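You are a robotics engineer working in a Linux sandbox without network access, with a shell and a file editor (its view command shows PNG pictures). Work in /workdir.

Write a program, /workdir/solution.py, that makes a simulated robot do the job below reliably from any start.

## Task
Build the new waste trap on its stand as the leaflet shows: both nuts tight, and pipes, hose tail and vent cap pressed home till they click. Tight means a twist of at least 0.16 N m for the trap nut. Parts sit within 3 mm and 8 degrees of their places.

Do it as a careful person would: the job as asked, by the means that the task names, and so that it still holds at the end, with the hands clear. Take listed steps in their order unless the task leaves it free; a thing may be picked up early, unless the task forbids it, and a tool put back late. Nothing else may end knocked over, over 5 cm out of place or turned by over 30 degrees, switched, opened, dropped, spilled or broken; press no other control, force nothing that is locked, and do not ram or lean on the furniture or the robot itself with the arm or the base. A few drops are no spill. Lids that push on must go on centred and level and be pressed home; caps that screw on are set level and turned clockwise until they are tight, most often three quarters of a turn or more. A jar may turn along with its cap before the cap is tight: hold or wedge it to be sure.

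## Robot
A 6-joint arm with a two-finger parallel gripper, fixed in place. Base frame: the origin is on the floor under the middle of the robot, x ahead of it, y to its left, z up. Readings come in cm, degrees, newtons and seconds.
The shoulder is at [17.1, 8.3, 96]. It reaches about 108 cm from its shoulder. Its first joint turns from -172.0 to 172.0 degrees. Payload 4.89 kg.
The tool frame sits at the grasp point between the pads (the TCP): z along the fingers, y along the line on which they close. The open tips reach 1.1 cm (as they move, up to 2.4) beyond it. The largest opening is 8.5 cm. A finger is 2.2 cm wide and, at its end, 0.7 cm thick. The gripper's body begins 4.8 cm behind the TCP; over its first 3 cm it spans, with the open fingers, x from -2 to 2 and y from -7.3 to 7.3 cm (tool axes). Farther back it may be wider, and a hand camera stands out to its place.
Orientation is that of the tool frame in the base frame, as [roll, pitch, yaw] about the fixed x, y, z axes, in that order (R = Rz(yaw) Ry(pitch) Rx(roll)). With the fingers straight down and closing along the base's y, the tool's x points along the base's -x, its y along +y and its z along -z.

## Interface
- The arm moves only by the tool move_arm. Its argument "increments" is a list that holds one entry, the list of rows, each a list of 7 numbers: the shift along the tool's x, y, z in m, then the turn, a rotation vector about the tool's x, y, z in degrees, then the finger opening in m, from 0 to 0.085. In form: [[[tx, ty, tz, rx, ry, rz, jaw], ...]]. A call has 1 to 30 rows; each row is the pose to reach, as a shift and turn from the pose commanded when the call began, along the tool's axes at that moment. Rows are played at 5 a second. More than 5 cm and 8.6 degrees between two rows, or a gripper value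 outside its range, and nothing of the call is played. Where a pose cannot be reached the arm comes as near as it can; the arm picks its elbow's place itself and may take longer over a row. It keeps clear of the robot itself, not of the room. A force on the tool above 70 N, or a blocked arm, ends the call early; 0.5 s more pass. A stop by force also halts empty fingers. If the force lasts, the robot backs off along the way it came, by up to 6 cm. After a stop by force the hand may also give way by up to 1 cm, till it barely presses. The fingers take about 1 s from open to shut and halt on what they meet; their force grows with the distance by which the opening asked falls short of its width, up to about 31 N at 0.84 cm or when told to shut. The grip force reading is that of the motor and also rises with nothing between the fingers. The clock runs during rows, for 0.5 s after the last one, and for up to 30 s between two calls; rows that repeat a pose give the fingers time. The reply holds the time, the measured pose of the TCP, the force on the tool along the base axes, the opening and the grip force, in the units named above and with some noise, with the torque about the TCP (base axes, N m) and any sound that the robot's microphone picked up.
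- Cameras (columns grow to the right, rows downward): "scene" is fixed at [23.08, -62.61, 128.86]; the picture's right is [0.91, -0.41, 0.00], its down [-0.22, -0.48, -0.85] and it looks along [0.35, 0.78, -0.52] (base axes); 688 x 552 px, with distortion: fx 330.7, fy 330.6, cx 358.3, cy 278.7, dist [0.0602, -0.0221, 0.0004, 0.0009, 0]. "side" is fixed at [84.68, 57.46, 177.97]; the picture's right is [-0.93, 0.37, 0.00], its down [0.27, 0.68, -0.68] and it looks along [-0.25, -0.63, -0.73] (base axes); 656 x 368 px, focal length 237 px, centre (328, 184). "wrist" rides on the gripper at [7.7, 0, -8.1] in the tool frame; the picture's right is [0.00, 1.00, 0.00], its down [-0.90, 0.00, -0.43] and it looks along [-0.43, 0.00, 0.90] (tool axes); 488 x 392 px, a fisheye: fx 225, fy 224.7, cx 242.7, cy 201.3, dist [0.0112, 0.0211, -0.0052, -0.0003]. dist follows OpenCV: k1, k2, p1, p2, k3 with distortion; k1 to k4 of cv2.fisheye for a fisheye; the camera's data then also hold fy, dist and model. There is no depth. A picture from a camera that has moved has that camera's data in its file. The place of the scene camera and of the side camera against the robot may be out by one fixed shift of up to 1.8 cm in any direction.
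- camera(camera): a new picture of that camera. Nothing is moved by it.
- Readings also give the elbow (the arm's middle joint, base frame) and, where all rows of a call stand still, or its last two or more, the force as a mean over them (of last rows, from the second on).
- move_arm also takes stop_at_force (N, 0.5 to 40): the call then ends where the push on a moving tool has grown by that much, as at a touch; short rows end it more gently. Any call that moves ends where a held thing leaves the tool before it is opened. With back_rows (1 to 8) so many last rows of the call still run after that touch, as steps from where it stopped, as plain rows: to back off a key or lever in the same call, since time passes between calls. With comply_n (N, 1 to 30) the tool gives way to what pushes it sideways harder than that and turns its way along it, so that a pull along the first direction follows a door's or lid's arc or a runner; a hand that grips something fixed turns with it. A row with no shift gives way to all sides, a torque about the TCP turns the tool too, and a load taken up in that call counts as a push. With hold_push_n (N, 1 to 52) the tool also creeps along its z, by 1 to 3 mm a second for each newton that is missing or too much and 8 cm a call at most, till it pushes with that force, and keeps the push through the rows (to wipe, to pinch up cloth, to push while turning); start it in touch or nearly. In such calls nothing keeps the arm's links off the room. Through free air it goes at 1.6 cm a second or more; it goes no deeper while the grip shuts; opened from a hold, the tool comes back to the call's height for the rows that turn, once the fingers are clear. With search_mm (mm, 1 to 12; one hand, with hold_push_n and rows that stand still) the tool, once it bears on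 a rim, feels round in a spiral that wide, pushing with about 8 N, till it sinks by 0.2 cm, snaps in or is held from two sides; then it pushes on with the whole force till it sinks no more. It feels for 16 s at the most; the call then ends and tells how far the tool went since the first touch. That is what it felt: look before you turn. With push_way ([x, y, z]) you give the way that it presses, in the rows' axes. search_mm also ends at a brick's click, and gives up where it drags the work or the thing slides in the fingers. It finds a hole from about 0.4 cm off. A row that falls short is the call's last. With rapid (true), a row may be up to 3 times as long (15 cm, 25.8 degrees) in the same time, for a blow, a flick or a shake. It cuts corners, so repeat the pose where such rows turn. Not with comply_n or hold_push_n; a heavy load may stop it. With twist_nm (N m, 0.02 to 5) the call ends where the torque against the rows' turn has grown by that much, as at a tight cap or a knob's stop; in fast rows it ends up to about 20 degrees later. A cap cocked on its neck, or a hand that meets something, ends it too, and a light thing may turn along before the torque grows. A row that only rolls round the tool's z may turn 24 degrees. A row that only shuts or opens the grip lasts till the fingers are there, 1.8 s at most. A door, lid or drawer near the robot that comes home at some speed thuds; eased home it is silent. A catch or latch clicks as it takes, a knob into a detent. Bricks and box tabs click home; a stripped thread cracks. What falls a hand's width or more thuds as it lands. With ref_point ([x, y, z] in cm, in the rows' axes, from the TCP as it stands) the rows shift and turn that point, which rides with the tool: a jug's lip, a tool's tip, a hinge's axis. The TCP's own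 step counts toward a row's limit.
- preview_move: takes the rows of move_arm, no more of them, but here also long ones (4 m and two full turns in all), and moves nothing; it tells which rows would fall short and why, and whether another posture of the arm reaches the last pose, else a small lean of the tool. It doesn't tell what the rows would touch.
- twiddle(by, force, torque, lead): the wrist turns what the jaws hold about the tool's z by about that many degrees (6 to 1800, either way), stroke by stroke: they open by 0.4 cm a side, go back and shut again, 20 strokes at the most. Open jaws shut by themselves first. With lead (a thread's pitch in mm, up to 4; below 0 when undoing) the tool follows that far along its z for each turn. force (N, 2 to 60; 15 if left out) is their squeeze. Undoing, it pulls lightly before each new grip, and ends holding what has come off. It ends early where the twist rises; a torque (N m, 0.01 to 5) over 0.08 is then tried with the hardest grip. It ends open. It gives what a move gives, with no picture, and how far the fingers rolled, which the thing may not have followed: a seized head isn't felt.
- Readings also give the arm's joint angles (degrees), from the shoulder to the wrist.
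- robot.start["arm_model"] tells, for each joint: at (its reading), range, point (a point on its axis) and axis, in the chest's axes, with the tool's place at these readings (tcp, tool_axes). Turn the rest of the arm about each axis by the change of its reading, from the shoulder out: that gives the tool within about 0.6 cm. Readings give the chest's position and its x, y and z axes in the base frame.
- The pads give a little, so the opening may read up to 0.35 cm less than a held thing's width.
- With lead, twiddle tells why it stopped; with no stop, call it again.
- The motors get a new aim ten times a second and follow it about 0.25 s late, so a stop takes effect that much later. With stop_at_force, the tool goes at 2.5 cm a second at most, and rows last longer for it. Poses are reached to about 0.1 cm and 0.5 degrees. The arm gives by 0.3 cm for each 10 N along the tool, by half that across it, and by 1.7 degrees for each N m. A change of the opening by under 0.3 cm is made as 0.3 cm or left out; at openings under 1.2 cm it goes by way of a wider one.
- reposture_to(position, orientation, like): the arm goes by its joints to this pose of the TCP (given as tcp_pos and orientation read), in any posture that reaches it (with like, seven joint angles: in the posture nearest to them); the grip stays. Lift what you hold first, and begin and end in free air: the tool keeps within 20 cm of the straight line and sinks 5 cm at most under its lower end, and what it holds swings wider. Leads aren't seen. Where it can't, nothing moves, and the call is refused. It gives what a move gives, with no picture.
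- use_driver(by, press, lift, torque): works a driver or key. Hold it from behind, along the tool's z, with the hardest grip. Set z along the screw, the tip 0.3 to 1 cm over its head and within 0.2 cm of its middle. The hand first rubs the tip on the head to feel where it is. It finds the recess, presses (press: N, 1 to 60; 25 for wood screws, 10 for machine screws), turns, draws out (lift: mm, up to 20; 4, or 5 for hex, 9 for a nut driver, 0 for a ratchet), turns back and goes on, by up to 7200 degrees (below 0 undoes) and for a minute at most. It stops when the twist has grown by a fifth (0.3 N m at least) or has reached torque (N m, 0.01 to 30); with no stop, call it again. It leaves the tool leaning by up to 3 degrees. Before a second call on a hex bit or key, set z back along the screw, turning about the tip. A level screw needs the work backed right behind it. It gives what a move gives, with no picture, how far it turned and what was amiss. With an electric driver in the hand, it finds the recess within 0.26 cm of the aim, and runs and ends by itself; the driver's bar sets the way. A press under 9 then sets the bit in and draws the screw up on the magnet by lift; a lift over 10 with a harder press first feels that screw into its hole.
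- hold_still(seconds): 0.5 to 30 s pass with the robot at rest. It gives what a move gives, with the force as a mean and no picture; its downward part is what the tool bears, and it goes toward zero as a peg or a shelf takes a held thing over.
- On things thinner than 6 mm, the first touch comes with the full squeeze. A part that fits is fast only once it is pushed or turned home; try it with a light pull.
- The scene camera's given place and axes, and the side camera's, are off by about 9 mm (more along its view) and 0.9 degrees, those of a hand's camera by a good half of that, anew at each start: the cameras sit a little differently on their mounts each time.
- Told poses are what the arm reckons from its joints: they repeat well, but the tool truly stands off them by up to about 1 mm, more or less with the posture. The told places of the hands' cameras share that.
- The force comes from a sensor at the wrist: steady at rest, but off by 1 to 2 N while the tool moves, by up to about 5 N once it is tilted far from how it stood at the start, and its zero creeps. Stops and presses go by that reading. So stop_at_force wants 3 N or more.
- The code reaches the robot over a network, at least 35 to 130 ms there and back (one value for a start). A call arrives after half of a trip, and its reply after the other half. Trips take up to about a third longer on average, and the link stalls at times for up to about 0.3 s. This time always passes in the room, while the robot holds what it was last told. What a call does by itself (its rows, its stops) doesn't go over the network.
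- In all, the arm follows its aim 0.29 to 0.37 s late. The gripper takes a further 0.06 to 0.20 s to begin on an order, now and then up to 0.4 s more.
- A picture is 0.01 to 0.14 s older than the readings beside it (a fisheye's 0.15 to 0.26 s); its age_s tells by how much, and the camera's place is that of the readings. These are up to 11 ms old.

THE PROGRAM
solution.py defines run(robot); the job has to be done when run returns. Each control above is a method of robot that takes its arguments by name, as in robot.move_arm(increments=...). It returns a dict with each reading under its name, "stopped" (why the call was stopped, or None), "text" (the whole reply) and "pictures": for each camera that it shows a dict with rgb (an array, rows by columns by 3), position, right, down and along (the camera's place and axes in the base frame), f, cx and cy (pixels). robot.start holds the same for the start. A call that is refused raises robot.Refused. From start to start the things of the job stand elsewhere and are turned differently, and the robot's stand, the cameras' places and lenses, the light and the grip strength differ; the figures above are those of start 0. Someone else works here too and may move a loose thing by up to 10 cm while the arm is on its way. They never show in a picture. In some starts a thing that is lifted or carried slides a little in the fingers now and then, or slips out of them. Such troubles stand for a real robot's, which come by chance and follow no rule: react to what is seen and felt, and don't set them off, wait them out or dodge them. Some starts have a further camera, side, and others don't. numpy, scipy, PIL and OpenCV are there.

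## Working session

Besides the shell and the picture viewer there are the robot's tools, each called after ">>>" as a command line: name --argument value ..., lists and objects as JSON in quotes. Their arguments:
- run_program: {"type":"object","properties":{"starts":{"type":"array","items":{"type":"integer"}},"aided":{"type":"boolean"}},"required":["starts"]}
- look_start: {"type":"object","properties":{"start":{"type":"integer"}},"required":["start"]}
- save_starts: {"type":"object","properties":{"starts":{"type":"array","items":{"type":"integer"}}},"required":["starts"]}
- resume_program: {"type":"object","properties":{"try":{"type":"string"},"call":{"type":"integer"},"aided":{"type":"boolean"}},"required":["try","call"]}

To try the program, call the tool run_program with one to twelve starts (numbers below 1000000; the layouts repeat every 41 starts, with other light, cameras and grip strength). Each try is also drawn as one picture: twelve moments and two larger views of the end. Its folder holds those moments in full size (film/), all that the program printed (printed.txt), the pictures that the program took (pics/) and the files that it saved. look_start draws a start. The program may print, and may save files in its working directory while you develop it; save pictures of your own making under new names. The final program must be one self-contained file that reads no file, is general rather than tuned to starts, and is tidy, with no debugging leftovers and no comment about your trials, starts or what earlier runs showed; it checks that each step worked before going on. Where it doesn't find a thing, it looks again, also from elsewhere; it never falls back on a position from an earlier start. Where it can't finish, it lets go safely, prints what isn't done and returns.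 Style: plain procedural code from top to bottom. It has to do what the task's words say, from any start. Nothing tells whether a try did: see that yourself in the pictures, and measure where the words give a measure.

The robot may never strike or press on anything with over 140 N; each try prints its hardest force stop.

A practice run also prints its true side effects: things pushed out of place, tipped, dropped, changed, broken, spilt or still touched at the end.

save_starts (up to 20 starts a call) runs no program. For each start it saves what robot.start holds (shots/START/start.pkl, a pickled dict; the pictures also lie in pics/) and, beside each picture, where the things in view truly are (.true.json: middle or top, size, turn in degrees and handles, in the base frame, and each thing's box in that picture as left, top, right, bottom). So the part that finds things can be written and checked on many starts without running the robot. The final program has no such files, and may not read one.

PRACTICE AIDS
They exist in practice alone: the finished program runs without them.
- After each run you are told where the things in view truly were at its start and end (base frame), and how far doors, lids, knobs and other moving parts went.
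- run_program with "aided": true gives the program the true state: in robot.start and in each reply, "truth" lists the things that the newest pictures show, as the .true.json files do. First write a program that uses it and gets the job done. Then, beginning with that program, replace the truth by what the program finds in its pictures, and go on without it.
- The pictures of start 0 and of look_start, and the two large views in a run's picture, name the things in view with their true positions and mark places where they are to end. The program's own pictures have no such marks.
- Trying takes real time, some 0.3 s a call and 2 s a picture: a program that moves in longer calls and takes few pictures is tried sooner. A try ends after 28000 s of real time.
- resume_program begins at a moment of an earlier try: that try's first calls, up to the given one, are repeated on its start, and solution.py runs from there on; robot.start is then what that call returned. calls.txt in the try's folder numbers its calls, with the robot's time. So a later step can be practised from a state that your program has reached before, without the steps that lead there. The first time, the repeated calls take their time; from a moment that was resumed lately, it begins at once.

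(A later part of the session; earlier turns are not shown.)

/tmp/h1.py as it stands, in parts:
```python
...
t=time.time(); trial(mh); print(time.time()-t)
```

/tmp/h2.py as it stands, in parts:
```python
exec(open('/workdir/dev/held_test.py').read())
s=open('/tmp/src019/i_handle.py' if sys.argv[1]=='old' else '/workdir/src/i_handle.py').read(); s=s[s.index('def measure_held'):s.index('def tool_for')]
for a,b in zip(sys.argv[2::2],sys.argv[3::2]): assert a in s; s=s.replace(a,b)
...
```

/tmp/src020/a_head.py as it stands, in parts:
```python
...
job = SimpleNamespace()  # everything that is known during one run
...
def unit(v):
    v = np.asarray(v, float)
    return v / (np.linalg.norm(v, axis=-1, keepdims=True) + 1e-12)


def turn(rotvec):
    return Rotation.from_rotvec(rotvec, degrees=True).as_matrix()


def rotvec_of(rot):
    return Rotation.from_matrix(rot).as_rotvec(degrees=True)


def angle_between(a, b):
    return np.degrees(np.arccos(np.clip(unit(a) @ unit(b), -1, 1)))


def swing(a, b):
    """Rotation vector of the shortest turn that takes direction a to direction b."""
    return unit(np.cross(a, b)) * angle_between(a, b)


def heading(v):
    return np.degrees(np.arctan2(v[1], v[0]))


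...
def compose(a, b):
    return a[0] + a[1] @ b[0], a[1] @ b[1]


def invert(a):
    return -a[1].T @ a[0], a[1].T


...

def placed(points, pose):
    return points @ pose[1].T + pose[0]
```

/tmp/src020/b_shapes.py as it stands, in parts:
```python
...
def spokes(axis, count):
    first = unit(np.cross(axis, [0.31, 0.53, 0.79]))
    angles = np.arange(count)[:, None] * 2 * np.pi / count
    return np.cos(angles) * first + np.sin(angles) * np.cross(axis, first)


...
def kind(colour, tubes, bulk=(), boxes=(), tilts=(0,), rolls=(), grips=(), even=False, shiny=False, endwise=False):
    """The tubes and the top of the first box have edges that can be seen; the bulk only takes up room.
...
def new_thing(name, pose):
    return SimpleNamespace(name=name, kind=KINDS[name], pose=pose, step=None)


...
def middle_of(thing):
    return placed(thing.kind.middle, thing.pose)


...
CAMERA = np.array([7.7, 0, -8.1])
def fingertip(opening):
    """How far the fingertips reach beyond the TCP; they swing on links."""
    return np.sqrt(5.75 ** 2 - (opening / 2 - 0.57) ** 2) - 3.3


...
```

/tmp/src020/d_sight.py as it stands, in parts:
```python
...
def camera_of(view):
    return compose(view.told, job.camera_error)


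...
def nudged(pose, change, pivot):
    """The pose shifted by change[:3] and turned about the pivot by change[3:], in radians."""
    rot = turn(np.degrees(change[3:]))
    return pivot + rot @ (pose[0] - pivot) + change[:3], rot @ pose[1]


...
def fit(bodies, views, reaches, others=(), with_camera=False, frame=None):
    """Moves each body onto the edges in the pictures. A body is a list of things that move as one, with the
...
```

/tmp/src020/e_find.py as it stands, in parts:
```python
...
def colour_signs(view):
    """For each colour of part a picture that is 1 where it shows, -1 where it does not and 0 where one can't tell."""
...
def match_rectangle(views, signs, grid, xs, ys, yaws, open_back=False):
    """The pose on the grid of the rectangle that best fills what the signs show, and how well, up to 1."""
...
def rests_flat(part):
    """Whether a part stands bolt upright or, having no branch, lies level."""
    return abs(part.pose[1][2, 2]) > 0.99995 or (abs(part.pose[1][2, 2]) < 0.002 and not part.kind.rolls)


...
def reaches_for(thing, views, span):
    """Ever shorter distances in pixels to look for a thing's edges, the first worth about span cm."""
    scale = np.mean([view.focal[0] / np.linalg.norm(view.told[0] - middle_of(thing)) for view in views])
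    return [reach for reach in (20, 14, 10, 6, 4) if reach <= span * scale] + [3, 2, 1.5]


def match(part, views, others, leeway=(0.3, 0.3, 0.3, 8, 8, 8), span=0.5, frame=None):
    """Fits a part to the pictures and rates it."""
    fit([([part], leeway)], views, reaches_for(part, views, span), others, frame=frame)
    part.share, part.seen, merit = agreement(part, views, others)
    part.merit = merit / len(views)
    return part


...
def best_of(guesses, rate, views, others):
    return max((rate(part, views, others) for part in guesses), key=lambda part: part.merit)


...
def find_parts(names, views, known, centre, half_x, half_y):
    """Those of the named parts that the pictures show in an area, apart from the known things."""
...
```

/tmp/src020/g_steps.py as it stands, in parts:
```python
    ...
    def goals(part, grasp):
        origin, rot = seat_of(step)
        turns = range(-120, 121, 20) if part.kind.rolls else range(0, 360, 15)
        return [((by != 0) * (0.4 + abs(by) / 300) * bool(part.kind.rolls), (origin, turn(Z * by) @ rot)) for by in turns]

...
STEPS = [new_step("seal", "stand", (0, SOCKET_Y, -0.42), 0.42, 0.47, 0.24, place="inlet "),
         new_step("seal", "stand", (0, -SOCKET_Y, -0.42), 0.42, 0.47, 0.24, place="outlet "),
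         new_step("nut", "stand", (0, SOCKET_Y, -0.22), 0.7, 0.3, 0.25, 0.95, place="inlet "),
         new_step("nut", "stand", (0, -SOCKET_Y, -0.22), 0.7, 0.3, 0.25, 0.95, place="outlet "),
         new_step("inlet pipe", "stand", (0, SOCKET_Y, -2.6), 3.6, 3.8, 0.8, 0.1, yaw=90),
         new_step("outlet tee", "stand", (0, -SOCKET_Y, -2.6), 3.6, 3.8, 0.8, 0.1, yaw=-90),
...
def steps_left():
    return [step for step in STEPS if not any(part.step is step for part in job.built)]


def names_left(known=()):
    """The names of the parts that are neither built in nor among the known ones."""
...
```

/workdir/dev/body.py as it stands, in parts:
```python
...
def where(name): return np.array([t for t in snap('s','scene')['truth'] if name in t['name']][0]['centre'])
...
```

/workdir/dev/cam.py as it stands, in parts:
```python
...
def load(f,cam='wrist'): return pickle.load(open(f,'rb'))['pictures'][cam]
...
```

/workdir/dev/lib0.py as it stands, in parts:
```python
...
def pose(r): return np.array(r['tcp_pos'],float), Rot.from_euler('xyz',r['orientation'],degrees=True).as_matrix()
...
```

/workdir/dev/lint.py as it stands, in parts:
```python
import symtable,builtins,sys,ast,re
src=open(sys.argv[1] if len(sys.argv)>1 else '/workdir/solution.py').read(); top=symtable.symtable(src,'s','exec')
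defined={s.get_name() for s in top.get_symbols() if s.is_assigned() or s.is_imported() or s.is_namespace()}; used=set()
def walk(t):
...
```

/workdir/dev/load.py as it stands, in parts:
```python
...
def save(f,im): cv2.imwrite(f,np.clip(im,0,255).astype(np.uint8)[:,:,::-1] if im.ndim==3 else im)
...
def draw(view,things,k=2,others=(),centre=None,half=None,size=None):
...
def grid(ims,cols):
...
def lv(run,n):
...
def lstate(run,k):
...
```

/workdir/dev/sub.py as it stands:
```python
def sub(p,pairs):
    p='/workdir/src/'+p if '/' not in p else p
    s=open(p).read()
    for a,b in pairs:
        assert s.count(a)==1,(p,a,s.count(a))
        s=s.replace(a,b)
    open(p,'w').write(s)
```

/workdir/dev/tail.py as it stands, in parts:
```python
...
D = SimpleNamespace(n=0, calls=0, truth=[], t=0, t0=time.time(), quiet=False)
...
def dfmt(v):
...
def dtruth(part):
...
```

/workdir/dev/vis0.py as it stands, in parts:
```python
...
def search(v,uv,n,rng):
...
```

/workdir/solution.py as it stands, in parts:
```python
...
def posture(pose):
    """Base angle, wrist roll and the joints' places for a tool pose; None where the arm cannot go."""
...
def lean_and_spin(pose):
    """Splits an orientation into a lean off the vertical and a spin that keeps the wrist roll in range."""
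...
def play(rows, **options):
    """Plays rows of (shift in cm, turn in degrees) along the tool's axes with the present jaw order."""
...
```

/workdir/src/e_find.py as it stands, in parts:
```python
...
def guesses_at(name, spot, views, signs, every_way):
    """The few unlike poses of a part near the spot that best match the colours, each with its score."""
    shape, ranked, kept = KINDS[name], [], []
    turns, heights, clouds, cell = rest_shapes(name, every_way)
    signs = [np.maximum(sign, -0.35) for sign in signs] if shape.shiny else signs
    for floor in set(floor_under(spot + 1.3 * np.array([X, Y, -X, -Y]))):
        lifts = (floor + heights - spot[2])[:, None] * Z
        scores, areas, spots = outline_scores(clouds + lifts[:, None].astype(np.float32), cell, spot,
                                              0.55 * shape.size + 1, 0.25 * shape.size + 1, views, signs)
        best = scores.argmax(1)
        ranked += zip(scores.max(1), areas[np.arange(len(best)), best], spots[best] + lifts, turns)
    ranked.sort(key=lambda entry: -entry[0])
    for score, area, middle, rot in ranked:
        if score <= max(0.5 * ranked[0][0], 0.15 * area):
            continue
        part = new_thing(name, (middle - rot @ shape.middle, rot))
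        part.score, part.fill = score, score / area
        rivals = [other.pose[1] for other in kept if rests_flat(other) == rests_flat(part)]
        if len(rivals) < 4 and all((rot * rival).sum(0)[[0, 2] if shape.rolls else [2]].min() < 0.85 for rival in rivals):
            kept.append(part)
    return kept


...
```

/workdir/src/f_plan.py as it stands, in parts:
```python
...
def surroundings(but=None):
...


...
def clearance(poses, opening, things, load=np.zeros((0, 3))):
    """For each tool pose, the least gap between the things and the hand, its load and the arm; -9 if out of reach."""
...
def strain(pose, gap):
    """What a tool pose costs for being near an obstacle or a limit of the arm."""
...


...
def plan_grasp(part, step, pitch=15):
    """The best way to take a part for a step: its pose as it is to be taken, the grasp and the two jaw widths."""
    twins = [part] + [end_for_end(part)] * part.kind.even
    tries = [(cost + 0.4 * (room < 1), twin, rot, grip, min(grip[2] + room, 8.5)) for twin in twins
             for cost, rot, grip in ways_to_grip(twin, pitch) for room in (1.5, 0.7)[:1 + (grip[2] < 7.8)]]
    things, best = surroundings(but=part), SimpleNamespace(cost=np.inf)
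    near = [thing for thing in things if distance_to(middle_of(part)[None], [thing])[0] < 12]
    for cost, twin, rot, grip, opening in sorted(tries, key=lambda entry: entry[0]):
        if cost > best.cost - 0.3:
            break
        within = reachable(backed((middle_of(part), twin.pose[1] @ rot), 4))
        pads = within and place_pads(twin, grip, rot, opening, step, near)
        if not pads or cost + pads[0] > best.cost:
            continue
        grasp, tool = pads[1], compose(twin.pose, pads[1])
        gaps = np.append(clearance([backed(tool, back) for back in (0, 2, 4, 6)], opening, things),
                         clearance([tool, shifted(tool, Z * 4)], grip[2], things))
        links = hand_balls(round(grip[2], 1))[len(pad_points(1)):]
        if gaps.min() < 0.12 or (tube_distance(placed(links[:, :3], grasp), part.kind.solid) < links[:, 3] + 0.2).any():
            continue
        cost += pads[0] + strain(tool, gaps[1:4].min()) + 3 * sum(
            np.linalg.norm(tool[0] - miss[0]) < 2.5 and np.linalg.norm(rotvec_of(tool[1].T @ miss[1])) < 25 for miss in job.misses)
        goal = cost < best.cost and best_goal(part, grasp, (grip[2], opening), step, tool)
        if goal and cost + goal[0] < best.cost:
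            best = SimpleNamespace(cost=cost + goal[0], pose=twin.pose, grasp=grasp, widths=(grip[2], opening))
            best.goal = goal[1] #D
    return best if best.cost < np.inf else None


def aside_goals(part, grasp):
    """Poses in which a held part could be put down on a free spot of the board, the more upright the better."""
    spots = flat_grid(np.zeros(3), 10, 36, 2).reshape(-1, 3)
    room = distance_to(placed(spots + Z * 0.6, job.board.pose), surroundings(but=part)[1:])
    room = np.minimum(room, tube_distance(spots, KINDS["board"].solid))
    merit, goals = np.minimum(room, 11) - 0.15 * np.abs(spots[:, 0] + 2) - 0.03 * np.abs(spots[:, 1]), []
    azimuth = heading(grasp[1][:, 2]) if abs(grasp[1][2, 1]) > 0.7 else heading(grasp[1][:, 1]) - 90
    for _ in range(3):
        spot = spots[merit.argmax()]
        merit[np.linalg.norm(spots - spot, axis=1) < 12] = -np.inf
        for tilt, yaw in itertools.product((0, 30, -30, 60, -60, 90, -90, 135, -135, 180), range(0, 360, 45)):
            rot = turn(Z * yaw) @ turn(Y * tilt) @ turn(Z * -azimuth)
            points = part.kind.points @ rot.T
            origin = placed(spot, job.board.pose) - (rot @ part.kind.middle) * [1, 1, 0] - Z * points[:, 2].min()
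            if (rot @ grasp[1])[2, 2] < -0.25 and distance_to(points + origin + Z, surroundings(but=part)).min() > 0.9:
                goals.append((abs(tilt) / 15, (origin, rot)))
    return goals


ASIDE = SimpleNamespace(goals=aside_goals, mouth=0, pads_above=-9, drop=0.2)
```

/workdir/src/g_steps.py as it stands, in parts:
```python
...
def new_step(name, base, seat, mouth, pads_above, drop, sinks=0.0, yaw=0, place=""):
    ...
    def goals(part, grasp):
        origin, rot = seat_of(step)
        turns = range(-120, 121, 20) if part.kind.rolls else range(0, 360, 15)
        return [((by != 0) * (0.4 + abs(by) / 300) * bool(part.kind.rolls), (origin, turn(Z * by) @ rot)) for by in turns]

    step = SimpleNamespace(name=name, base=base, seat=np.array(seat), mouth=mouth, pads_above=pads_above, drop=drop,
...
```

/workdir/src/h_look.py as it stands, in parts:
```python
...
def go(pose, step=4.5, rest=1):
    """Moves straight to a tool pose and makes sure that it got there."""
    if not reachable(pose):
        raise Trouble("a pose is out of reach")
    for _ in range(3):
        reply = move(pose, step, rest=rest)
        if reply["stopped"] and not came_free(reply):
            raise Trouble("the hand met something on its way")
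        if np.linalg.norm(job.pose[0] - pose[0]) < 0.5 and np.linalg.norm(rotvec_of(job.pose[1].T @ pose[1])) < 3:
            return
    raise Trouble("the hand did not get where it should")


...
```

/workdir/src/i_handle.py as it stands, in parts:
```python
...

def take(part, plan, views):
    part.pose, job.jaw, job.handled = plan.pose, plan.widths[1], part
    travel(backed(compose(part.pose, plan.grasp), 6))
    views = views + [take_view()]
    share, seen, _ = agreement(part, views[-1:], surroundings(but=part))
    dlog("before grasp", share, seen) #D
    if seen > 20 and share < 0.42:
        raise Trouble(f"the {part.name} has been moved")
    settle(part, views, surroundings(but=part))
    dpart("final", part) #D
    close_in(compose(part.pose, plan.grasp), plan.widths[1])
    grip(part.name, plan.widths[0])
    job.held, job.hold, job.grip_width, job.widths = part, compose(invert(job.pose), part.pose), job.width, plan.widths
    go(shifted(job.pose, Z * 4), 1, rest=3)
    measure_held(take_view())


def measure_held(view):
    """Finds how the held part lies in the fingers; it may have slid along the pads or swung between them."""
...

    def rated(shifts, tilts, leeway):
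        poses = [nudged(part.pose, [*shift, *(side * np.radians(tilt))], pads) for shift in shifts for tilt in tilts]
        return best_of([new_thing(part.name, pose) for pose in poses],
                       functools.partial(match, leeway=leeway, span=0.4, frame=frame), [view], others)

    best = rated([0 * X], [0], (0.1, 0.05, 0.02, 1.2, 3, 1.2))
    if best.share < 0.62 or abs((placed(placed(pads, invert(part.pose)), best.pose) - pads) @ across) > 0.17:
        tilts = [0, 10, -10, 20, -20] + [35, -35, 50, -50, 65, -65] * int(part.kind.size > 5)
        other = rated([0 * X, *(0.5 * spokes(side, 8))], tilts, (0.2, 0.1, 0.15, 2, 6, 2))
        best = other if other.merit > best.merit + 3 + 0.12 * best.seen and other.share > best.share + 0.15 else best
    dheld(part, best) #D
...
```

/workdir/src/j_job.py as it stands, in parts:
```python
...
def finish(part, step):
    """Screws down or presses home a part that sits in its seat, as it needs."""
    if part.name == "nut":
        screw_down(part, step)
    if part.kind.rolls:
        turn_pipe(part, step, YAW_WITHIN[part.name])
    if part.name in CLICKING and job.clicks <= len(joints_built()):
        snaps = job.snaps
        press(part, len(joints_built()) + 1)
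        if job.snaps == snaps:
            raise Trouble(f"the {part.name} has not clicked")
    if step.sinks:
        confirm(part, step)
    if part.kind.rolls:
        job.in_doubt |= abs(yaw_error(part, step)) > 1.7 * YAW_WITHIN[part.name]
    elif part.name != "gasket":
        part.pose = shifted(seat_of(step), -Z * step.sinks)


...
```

View /tmp/a.png

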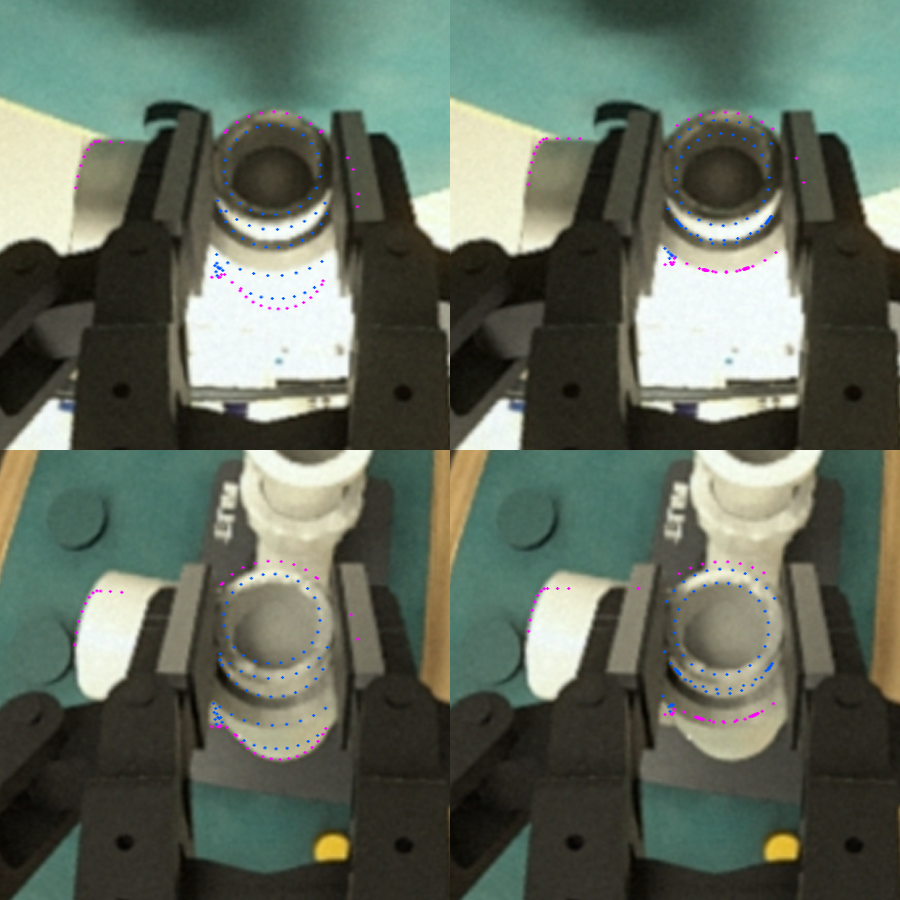

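```bash
cd /workdir; python3 - <<'E'
exec(open('/workdir/dev/sub.py').read())
sub('i_handle.py',[
('''    job.held, job.hold, job.grip_width, job.widths = part, compose(invert(job.pose), part.pose), job.width, plan.widths
''','''    job.held, job.grip_width, job.widths = part, job.width, plan.widths
    job.hold = job.first_hold = compose(invert(job.pose), part.pose)
'''),
('''    def rated(shifts, tilts, leeway):
        poses = [nudged(part.pose, [*shift, *(side * np.radians(tilt))], pads) for shift in shifts for tilt in tilts]
        return best_of([new_thing(part.name, pose) for pose in poses],
                       functools.partial(match, leeway=leeway, span=0.4, frame=frame), [view], others)

    best = rated([0 * X], [0], (0.1, 0.05, 0.02, 1.2, 3, 1.2))
    if best.share < 0.62 or abs((placed(placed(pads, invert(part.pose)), best.pose) - pads) @ across) > 0.17:
        tilts = [0, 10, -10, 20, -20] + [35, -35, 50, -50, 65, -65] * int(part.kind.size > 5)
        other = rated([0 * X, *(0.5 * spokes(side, 8))], tilts, (0.2, 0.1, 0.15, 2, 6, 2))
''','''    def rated(poses, leeway):
        return best_of([new_thing(part.name, pose) for pose in poses],
                       functools.partial(match, leeway=leeway, span=0.4, frame=frame), [view], others)

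    swung = np.linalg.norm(rotvec_of(job.hold[1].T @ job.first_hold[1])) > 4
    best = rated([part.pose] + [compose(job.pose, job.first_hold)] * int(swung), (0.1, 0.05, 0.02, 1.2, 3, 1.2))
    if best.share < 0.62 or abs((placed(placed(pads, invert(part.pose)), best.pose) - pads) @ across) > 0.17:
        tilts = [0, 10, -10, 20, -20] + [35, -35, 50, -50, 65, -65] * int(part.kind.size > 6)
        other = rated([nudged(part.pose, [*shift, *(side * np.radians(tilt))], pads)
                       for shift in [0 * X, *(0.5 * spokes(side, 8))] for tilt in tilts], (0.2, 0.1, 0.15, 2, 6, 2))
'''),
])
E
cat > /tmp/q.py <<'E'
exec(open('/workdir/dev/load.py').read())
lstate('020_start36',271)
v0=lv('020_start36',78)
tee0=[t for t in v0.things if t.name=='outlet tee'][0]
job.first_hold=job.hold=compose(invert(v0.tool),tee0.pose)
for n in (78,79,80,81):
    v=lv('020_start36',n); job.pose=v.tool; job.width=v.opening
    job.held=[p for p in job.loose if p.name=='outlet tee'][0]; job.held.pose=compose(job.pose,job.hold)
    D.truth=v.truth
    dlog=lambda *a: print(*[dfmt(x) for x in a])
    measure_held(v); print(angle_between(job.held.pose[1][:,2],Z), rotvec_of(job.hold[1].T@job.first_hold[1]))
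E
python3 /tmp/q.py; cat /tmp/h2.py | head -50
```

```text
  held [ 0.09 -0.1   0.75] [ 3.58  9.84 -1.29] sh 0.88 n 66 ERR [-0.16 -0.11 -0.68] tilt 90 yaw 135.0
79.6635876978922 [ 9.81  1.01 -3.74]
  held [-0.12 -0.01 -0.14] [ 0.19 -0.74  0.28] sh 0.72 n 67 ERR [-0.17  0.33 -0.23] tilt 9 yaw 179.0
0.7792482176893387 [ 9.07  1.35 -3.72]
  held [-0.02 -0.   -0.02] [0.24 0.3  0.24] sh 0.77 n 63 ERR [-0.21  0.32 -0.29] tilt 9 yaw 179.0
0.41981380280392355 [ 9.37  1.68 -3.79]
  held [ 0.05 -0.07  0.03] [0.14 0.13 0.72] sh 0.81 n 66 ERR [-0.24  0.3  -0.23] tilt 9 yaw 178.0
1.0107557612190952 [ 9.5   2.36 -3.5 ]
exec(open('/workdir/dev/held_test.py').read())
s=open('/tmp/src019/i_handle.py' if sys.argv[1]=='old' else '/workdir/src/i_handle.py').read(); s=s[s.index('def measure_held'):s.index('def tool_for')]
for a,b in zip(sys.argv[2::2],sys.argv[3::2]): assert a in s; s=s.replace(a,b)
exec(s); print(sys.argv[1:])
trial(measure_held)
```

```bash
cd /workdir; cat > /tmp/q.py <<'E'
exec(open('/workdir/dev/load.py').read())
lstate('020_start36',271)
v0=lv('020_start36',78)
tee0=[t for t in v0.things if t.name=='outlet tee'][0]
h0=compose(invert(v0.tool),tee0.pose)
v1=lv('020_start36',80); h1=compose(invert(v1.tool),[t for t in v1.things if t.name=='outlet tee'][0].pose)
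ims=[]
for n in (79,80,81):
    v=lv('020_start36',n); job.pose=v.tool; job.width=v.opening; D.truth=v.truth
    others=[t for t in v.things if t.name!='outlet tee']
    pads, side = placed(Z * (fingertip(job.width) - 0.8), job.pose), job.pose[1][:, 1]
    across = unit(np.cross(side, pads - camera_of(v)[0]))
    frame = pads, np.array([across, side, np.cross(across, side)]).T
    for h,lee in ((h1,(0.1, 0.05, 0.02, 1.2, 3, 1.2)),(h0,(0.1, 0.05, 0.02, 1.2, 3, 1.2)),(h0,(0.2, 0.1, 0.15, 2, 6, 2))):
        t=match(new_thing('outlet tee',compose(v.tool,h)),[v],others,lee,0.4,frame)
        print(n,t.share,t.seen,t.merit,angle_between(t.pose[1][:,2],Z),dtruth(t))
        if n==80: ims.append(draw(v,[t],centre=pads,half=5,size=450))
save('/tmp/a.png',grid(ims,3))
E
python3 /tmp/q.py
```

```text
79 0.8260850104032178 64 43.00562404052407 0.7861374460935364 ERR [-0.2   0.35 -0.23] tilt 9 yaw 179.0
79 0.6055147198598723 45 28.613303077022955 9.32438610758074 ERR [ 0.03 -0.12  0.16] tilt 9 yaw 179.0
79 0.7120401950761972 46 34.80926801525379 9.341786294910653 ERR [ 0.02 -0.07  0.12] tilt 9 yaw 179.0
80 0.7718315963200159 63 37.393898993074146 0.4271705679044945 ERR [-0.21  0.32 -0.3 ] tilt 9 yaw 179.0
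80 0.6829564765029864 42 33.54243989211711 8.870241917521719 ERR [ 0.01 -0.13  0.09] tilt 9 yaw 179.0
80 0.7043689274734963 43 30.444449003751025 8.739254032565706 ERR [ 0.   -0.1   0.06] tilt 9 yaw 179.0
81 0.7888993572071422 66 41.961108662429424 0.5468767771909147 ERR [-0.21  0.29 -0.24] tilt 9 yaw 178.0
81 0.6293752233498308 45 28.136517342104227 8.932172086027274 ERR [ 0.01 -0.17  0.15] tilt 9 yaw 178.0
81 0.6616233863654629 43 25.97031829584302 8.785829205157981 ERR [ 0.01 -0.16  0.13] tilt 9 yaw 178.0
```

View /tmp/a.png

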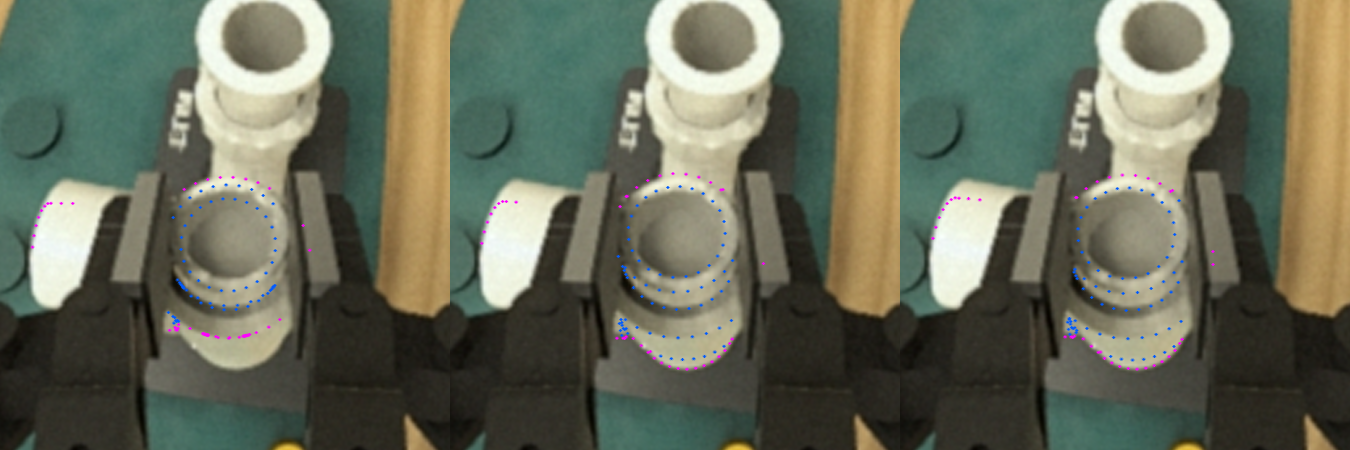

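```bash
cd /workdir; cp /tmp/src020/i_handle.py /tmp/i_old.py; python3 - <<'E'
exec(open('/workdir/dev/sub.py').read())
s=open('/workdir/src/i_handle.py').read(); o=open('/tmp/i_old.py').read()
a,b='def take(','def tool_for'
s=s[:s.index(a)]+o[o.index(a):o.index(b)].replace('part.kind.size > 5','part.kind.size > 6')+s[s.index(b):]
open('/workdir/src/i_handle.py','w').write(s)
sub('f_plan.py',[
('''    """Poses in which a held part could be put down on a free spot of the board, the more upright the better."""''',
'''    """Poses in which a held part could be put down on a free spot of the board: best upright, but a pipe lying."""'''),
('goals.append((abs(tilt) / 15, (origin, rot)))','goals.append((abs(abs(tilt) - 90) / 30 if part.kind.rolls else abs(tilt) / 15, (origin, rot)))'),
])
E
diff /tmp/src020/i_handle.py src/i_handle.py; cat > /tmp/q.py <<'E'
exec(open('/workdir/dev/load.py').read())
import re
def state_at(run,title):
    for l in open(f'/workdir/runs/{run}/log.txt'):
        if '===== '+title in l: return int(re.search(r'call (\d+)',l)[1])
for s in sys.argv[1:]:
  run='020_start'+s
  for name in ('inlet pipe','outlet tee'):
    lstate(run,state_at(run,name)); step=[x for x in STEPS if x.name==name][0]
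    p=[p for p in job.loose if p.name==name][0]
    t=time.time(); pl=plan_grasp(p,ASIDE); t=time.time()-t
    if pl is None: print(s,name,'NONE'); continue
    tilt0=angle_between(p.pose[1][:,2],Z)
    g=pl.goal; p.pose=g; tilt=angle_between(g[1][:,2],Z); br=angle_between(g[1][:,0],Z)
    out=[]
    m=middle_of(p)
    for yaw in range(0,360,60):
        rot=turn(Z*(heading(g[1][:,2])+yaw))@turn(Y*(85 if name=='inlet pipe' else 90))@turn(Z*p.kind.rolls[0])
        pts=(p.kind.points-p.kind.middle)@rot.T
        mid=np.array([m[0],m[1],job.board.pose[0][2]-pts[:,2].min()])
        p.pose=(mid-rot@p.kind.middle,rot)
        q=plan_grasp(p,step); out.append('%.1f'%q.cost if q else 'None')
    print(s,name,'%.1fs'%t,'from tilt %.0f to %.0f branch %.0f'%(tilt0,tilt,br),m,'head %.0f'%heading(g[1][:,2]),out,flush=True)
E
(python3 /tmp/q.py 14 36 40 > /tmp/o1.txt &  python3 /tmp/q.py 39 28 20 > /tmp/o2.txt; wait); cat /tmp/o1.txt /tmp/o2.txt
```

```text
69c69
<         tilts = [0, 10, -10, 20, -20] + [35, -35, 50, -50, 65, -65] * int(part.kind.size > 5)
---
>         tilts = [0, 10, -10, 20, -20] + [35, -35, 50, -50, 65, -65] * int(part.kind.size > 6)
97c97
<     plan = plan_grasp(part, ASIDE)
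---
>     plan = plan_grasp(part, ASIDE) or plan_grasp(part, ASIDE, 6)
114,117c114,118
<         if not move_away(part.name, middle_of(part)):
<             rival = min(without(job.loose, part), key=lambda other: distance_to(middle_of(part)[None], [other])[0], default=part)
<             if np.linalg.norm(middle_of(rival) - middle_of(part)) < 14:
<                 move_away(rival.name, middle_of(rival))
---
>         spot = middle_of(part)
>         nearby = [other for other in job.loose if np.linalg.norm(middle_of(other) - spot) < 14]
>         nearby.sort(key=lambda other: (other is not part, distance_to(spot[None], [other])[0]))
>         if not any(move_away(other.name, middle_of(other)) for other in nearby[:3]):
>             break
14 inlet pipe 0.7s from tilt 84 to 90 branch 86 [ 74.64 -30.02  77.8 ] head -90 ['1.6', '2.0', '1.8', '1.6', '1.6', '1.7']
14 outlet tee 0.7s from tilt 89 to 90 branch 93 [ 88.64 -28.02  77.07] head 135 ['1.9', '2.0', '2.4', 'None', '5.3', '2.2']
36 inlet pipe 28.7s from tilt 0 to 90 branch 134 [ 67.72 -34.98  78.87] head 135 ['1.6', '1.5', '1.6', '1.7', '1.6', '1.5']
36 outlet tee 0.8s from tilt 89 to 90 branch 92 [ 69.72 -34.98  77.1 ] head 45 ['2.3', '1.9', '1.9', '1.8', '2.4', '3.0']
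40 inlet pipe 2.1s from tilt 84 to 90 branch 102 [75.55 -4.11 77.13] head -90 ['1.6', '1.7', '1.7', '1.7', '1.8', '1.7']
40 outlet tee 0.8s from tilt 90 to 90 branch 90 [ 75.54 -18.11  77.1 ] head 180 ['1.9', '1.9', '2.5', '3.2', '2.1', '1.8']
39 inlet pipe 0.8s from tilt 81 to 90 branch 100 [ 77.66 -19.98  77.15] head -135 ['1.6', '1.6', '2.0', '1.7', '1.8', '2.0']
39 outlet tee 0.8s from tilt 90 to 90 branch 92 [ 75.66 -19.99  77.02] head -135 ['2.0', '2.3', '3.4', '2.1', '2.0', '1.9']
28 inlet pipe 0.8s from tilt 85 to 90 branch 102 [ 82.5  -15.04  77.05] head 135 ['1.7', '1.7', '1.6', '1.9', '2.0', '1.7']
28 outlet tee 0.8s from tilt 90 to 90 branch 90 [ 72.49 -25.03  77.04] head 135 ['1.9', '2.0', '1.9', '2.7', '2.6', '1.9']
20 inlet pipe 0.8s from tilt 85 to 90 branch 102 [ 57.62 -35.96  77.07] head 45 ['1.3', '1.4', '1.4', '1.5', '1.6', '1.4']
20 outlet tee 0.9s from tilt 90 to 90 branch 92 [ 65.61 -21.96  77.  ] head 180 ['1.5', '1.7', '2.2', '2.2', '2.7', '1.8']
```

```bash
cd /workdir; cat dev/make.sh; sh dev/make.sh final; awk 'length>120{print FILENAME":"FNR": "length}' src/*.py | while IFS=: read f n l; do if ! sed -n ${n}p $f | grep -q '#D$'; then echo "$f:$n:$(sed -n ${n}p $f)"; fi; done; wc -l solution.py
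```

```text
#!/bin/sh
# make.sh dev | final
cd /workdir
if [ "$1" = final ]; then cat src/*.py | grep -v '#D$' > solution.py; else cat src/*.py dev/tail.py > solution.py; fi
python3 -c "import ast;ast.parse(open('solution.py').read())" && wc -l solution.py
1802 solution.py
src/b_shapes.py:114:    "check valve": kind("blue", [tube(0.07, 2.6, 0, 0.6)], tilts=(0, 65, 90), grips=[(0, 2.7, 1.2, 0)], even=True, endwise=True),
src/b_shapes.py:115:    "vent float": kind("yellow", [tube(0.1, 2.28, 0, 1.0)], tilts=(0, 30, 90), grips=[(0.1, 2.3, 2.0, 0)], even=True, endwise=True),
src/d_sight.py:139:    rates = np.hstack([across, np.cross(points - pivot, across), -across @ axes, -np.cross(points - eye, across) @ axes])
src/d_sight.py:140:    return np.column_stack([rates * scale[:, None], found, np.clip((contrast - 5) / 25, 0, 1) * np.where(outline, 1, 0.4)])
src/e_find.py:76:        inside, rim = (beyond <= 0) & (beyond > -2), (beyond > 0) & (beyond < 2) & ~(open_back & (local[..., 0] > xs[1]))
src/e_find.py:96:    score, (spot, rot) = match_rectangle(views, [colour_signs(view)["plain"] for view in views], grid, (-half[0], half[0]),
src/e_find.py:176:        if len(rivals) < 4 and all((rot * rival).sum(0)[[0, 2] if shape.rolls else [2]].min() < 0.85 for rival in rivals):
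src/e_find.py:189:    pose = nudged(part.pose, [0, 0, 0, *np.radians(swing(axis, axis * (Z if abs(axis[2]) > 0.7 else X + Y)))], middle_of(part))
src/e_find.py:210:    match(part, views, others, (0.6, 0.6, 1e-4, 1e-3, 1e-3, 12) if rests_flat(part) else (0.6, 0.6, 0.6, 12, 12, 12), 0.9)
src/f_plan.py:12:    centres = np.vstack([joints.wrist - joints.along * 4, np.linspace(joints.wrist, joints.knuckle + joints.link * 4, 4),
src/f_plan.py:93:        costs = [cost + abs(lean_and_spin(pose)[1] - spin) / 25 - min([angle_between(sight, other) for _, other in chosen] + [45])
src/f_plan.py:192:            np.linalg.norm(tool[0] - miss[0]) < 2.5 and np.linalg.norm(rotvec_of(tool[1].T @ miss[1])) < 25 for miss in job.misses)
src/g_steps.py:26:        return [((by != 0) * (0.4 + abs(by) / 300) * bool(part.kind.rolls), (origin, turn(Z * by) @ rot)) for by in turns]
src/h_look.py:55:        options = [(target - rot @ (unit([-0.33, 0, 0.94]) * distance + CAMERA), rot) for distance in (29, 34, 39) for rot in rots]
src/h_look.py:135:            job.loose += find_parts(names_left(job.loose), views, surroundings(), placed(X * 10, job.board.pose), 29, 58)
src/j_job.py:18:        if gap > 0 and abs(posture(poses[-1]).roll - posture(tool).roll + sweep) < 90 and clearance([tool], opening, own)[0] > 0:
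src/j_job.py:45:    reply = play([[0, 0, 0, 0, 0, by] for by in np.linspace(0, angle, int(np.ceil(abs(angle) / step)) + 1)[1:]], **options)
src/j_job.py:89:        fit([(copies, (0.1, 0.1, 0.1, 1, 1, 6))], views, reaches_for(pipe, views, 0.5), others, frame=(pipe.pose[0], np.eye(3)))
src/j_job.py:281:        print(f"Stopped: {trouble}. Not done: {', '.join(step.title for step in steps_left()) or 'a joint is not home'}.")
1802 solution.py
```

```bash
cd /workdir; python3 - <<'E'
exec(open('/workdir/dev/sub.py').read())
sub('b_shapes.py',[
('''tilts=(0, 65, 90), grips=[(0, 2.7, 1.2, 0)], even=True, endwise=True),''','''tilts=(0, 65, 90), grips=[(0, 2.7, 1.2, 0)],
                        even=True, endwise=True),'''),
('''tilts=(0, 30, 90), grips=[(0.1, 2.3, 2.0, 0)], even=True, endwise=True),''','''tilts=(0, 30, 90), grips=[(0.1, 2.3, 2.0, 0)],
                       even=True, endwise=True),'''),
])
sub('d_sight.py',[
('''    rates = np.hstack([across, np.cross(points - pivot, across), -across @ axes, -np.cross(points - eye, across) @ axes])
    return np.column_stack([rates * scale[:, None], found, np.clip((contrast - 5) / 25, 0, 1) * np.where(outline, 1, 0.4)])
''','''    rates = [across, np.cross(points - pivot, across), -across @ axes, -np.cross(points - eye, across) @ axes]
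    weights = np.clip((contrast - 5) / 25, 0, 1) * np.where(outline, 1, 0.4)
    return np.column_stack([np.hstack(rates) * scale[:, None], found, weights])
'''),
])
sub('e_find.py',[
('''        inside, rim = (beyond <= 0) & (beyond > -2), (beyond > 0) & (beyond < 2) & ~(open_back & (local[..., 0] > xs[1]))
''','''        inside = (beyond <= 0) & (beyond > -2)
        rim = (beyond > 0) & (beyond < 2) & ~(open_back & (local[..., 0] > xs[1]))
'''),
('''    score, (spot, rot) = match_rectangle(views, [colour_signs(view)["plain"] for view in views], grid, (-half[0], half[0]),
                                         (-half[1], half[1]), heading(job.board.pose[1][:, 0]) + np.arange(-60, 61, 3))
''','''    signs = [colour_signs(view)["plain"] for view in views]
    score, (spot, rot) = match_rectangle(views, signs, grid, (-half[0], half[0]), (-half[1], half[1]),
                                         heading(job.board.pose[1][:, 0]) + np.arange(-60, 61, 3))
'''),
('''    ranked.sort(key=lambda entry: -entry[0])
''','''    ranked.sort(key=lambda entry: -entry[0])
    telling = [0, 2] if shape.rolls else [2]
'''),
('(rot * rival).sum(0)[[0, 2] if shape.rolls else [2]].min()','(rot * rival).sum(0)[telling].min()'),
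('''    pose = nudged(part.pose, [0, 0, 0, *np.radians(swing(axis, axis * (Z if abs(axis[2]) > 0.7 else X + Y)))], middle_of(part))
''','''    righting = swing(axis, axis * (Z if abs(axis[2]) > 0.7 else X + Y))
    pose = nudged(part.pose, [0, 0, 0, *np.radians(righting)], middle_of(part))
'''),
('''    match(part, views, others, (0.6, 0.6, 1e-4, 1e-3, 1e-3, 12) if rests_flat(part) else (0.6, 0.6, 0.6, 12, 12, 12), 0.9)
''','''    leeway = (0.6, 0.6, 1e-4, 1e-3, 1e-3, 12) if rests_flat(part) else (0.6, 0.6, 0.6, 12, 12, 12)
    match(part, views, others, leeway, 0.9)
'''),
])
sub('f_plan.py',[
('''    centres = np.vstack([joints.wrist - joints.along * 4, np.linspace(joints.wrist, joints.knuckle + joints.link * 4, 4),
''','''    centres = np.vstack([joints.wrist - joints.along * 4,
                         np.linspace(joints.wrist, joints.knuckle + joints.link * 4, 4),
'''),
('''        costs = [cost + abs(lean_and_spin(pose)[1] - spin) / 25 - min([angle_between(sight, other) for _, other in chosen] + [45])
                 for pose, sight, cost in options]
''','''        costs = [cost + abs(lean_and_spin(pose)[1] - spin) / 25
                 - min([angle_between(sight, other) for _, other in chosen] + [45]) for pose, sight, cost in options]
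'''),
('''        cost += pads[0] + strain(tool, gaps[1:4].min()) + 3 * sum(
            np.linalg.norm(tool[0] - miss[0]) < 2.5 and np.linalg.norm(rotvec_of(tool[1].T @ miss[1])) < 25 for miss in job.misses)
''','''        cost += pads[0] + strain(tool, gaps[1:4].min()) + 3 * sum(alike(tool, miss, 2.5, 25) for miss in job.misses)
'''),
('''                goals.append((abs(abs(tilt) - 90) / 30 if part.kind.rolls else abs(tilt) / 15, (origin, rot)))
''','''                goals.append((abs(abs(tilt) - 90) / 30 if part.kind.rolls else abs(tilt) / 15, (origin, rot)))
'''),
])
sub('a_head.py',[
('''def placed(points, pose):
    return points @ pose[1].T + pose[0]
''','''def placed(points, pose):
    return points @ pose[1].T + pose[0]


def alike(a, b, distance, angle):
    return np.linalg.norm(a[0] - b[0]) < distance and np.linalg.norm(rotvec_of(a[1].T @ b[1])) < angle
'''),
])
sub('g_steps.py',[
('''        turns = range(-120, 121, 20) if part.kind.rolls else range(0, 360, 15)
        return [((by != 0) * (0.4 + abs(by) / 300) * bool(part.kind.rolls), (origin, turn(Z * by) @ rot)) for by in turns]
''','''        if part.kind.rolls:
            return [((by != 0) * (0.4 + abs(by) / 300), (origin, turn(Z * by) @ rot)) for by in range(-120, 121, 20)]
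        return [(0, (origin, turn(Z * by) @ rot)) for by in range(0, 360, 15)]
'''),
])
sub('h_look.py',[
('''        if np.linalg.norm(job.pose[0] - pose[0]) < 0.5 and np.linalg.norm(rotvec_of(job.pose[1].T @ pose[1])) < 3:
''','''        if alike(job.pose, pose, 0.5, 3):
'''),
('''        options = [(target - rot @ (unit([-0.33, 0, 0.94]) * distance + CAMERA), rot) for distance in (29, 34, 39) for rot in rots]
''','''        options = [(target - rot @ (unit([-0.33, 0, 0.94]) * distance + CAMERA), rot)
                   for distance in (29, 34, 39) for rot in rots]
'''),
('''            job.loose += find_parts(names_left(job.loose), views, surroundings(), placed(X * 10, job.board.pose), 29, 58)
''','''            centre = placed(X * 10, job.board.pose)
            job.loose += find_parts(names_left(job.loose), views, surroundings(), centre, 29, 58)
'''),
])
sub('j_job.py',[
('''        if gap > 0 and abs(posture(poses[-1]).roll - posture(tool).roll + sweep) < 90 and clearance([tool], opening, own)[0] > 0:
''','''        free = gap > 0 and abs(posture(poses[-1]).roll - posture(tool).roll + sweep) < 90
        if free and clearance([tool], opening, own)[0] > 0:
'''),
('''    reply = play([[0, 0, 0, 0, 0, by] for by in np.linspace(0, angle, int(np.ceil(abs(angle) / step)) + 1)[1:]], **options)
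''','''    turns = np.linspace(0, angle, int(np.ceil(abs(angle) / step)) + 1)[1:]
    reply = play([[0, 0, 0, 0, 0, by] for by in turns], **options)
'''),
('''        fit([(copies, (0.1, 0.1, 0.1, 1, 1, 6))], views, reaches_for(pipe, views, 0.5), others, frame=(pipe.pose[0], np.eye(3)))
''','''        fit([(copies, (0.1, 0.1, 0.1, 1, 1, 6))], views, reaches_for(pipe, views, 0.5), others,
            frame=(pipe.pose[0], np.eye(3)))
'''),
('''        print(f"Stopped: {trouble}. Not done: {', '.join(step.title for step in steps_left()) or 'a joint is not home'}.")
''','''        undone = ", ".join(step.title for step in steps_left()) or "a joint is not home"
        print(f"Stopped: {trouble}. Not done: {undone}.")
'''),
])
E
sh dev/make.sh final; awk 'length>120{print FNR": "length}' solution.py; python3 dev/lint.py | grep -v 'unused local' | head; sh dev/make.sh dev; cat /tmp/r3.sh; (time python3 /tmp/t3.py 39 40) 2>&1 | tail -32
```

```text
1821 solution.py
unused {'run'}
job attrs ['arm', 'board', 'built', 'camera_error', 'clicks', 'force', 'grip_width', 'handled', 'held', 'hold', 'in_doubt', 'jaw', 'leaflet', 'loose', 'misses', 'pose', 'robot', 'searches', 'seated', 'snaps', 'stand', 'stand_spot', 'threaded', 'troubles', 'width', 'widths']
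long []
1899 solution.py
export OMP_NUM_THREADS=1; cd /workdir; python3 $1 0 1 2 3 4 5 6 7 8 9 > /tmp/o1 2>&1 & python3 $1 10 12 13 24 26 28 31 37 40 > /tmp/o2 2>&1; wait; cat /tmp/o1 /tmp/o2
39 x83 seal 1.5 0/0 | seal 1.5 0/0 | nut 0.2 0/0 | nut 0.3 0/0 | STRANDED [('bowl', True)] t11 pipe 3.2 21/60 | tee 2.0 45/45 | valv 0.4 0/0 | floa 3.3 0/90 | tail 1.9 15/75 | cap 0.2 0/0 | gask 1.4 0/0 |
   bowl NONE [97.29 48.85 76.36] r 104 tilt 60 aside True
 stra 0.5 0/0 | t 40
40 x83 seal 1.5 0/0 | seal 1.5 0/0 | nut 0.2 1/0 | nut 0.2 0/0 | STRANDED [('bowl', True)] t4 pipe 2.5 42/45 | tee 1.8 45/45 | valv 0.4 0/0 | floa 3.0 7/90 | tail 1.1 30/60 | cap 0.2 0/0 | gask 1.3 0/0 |
   bowl NONE [97.12 49.9  76.25] r 104 tilt 60 aside False
 stra 0.5 0/0 | t 30

real	1m10.039s
user	1m9.018s
sys	0m1.184s
```

```bash
cd /workdir; rm -rf /tmp/src021; cp -r src /tmp/src021; ls resume.pkl 2>/dev/null; df -h /workdir | tail -1
```

```text
/dev/vda        252G  5.8G   76G   8% /
```

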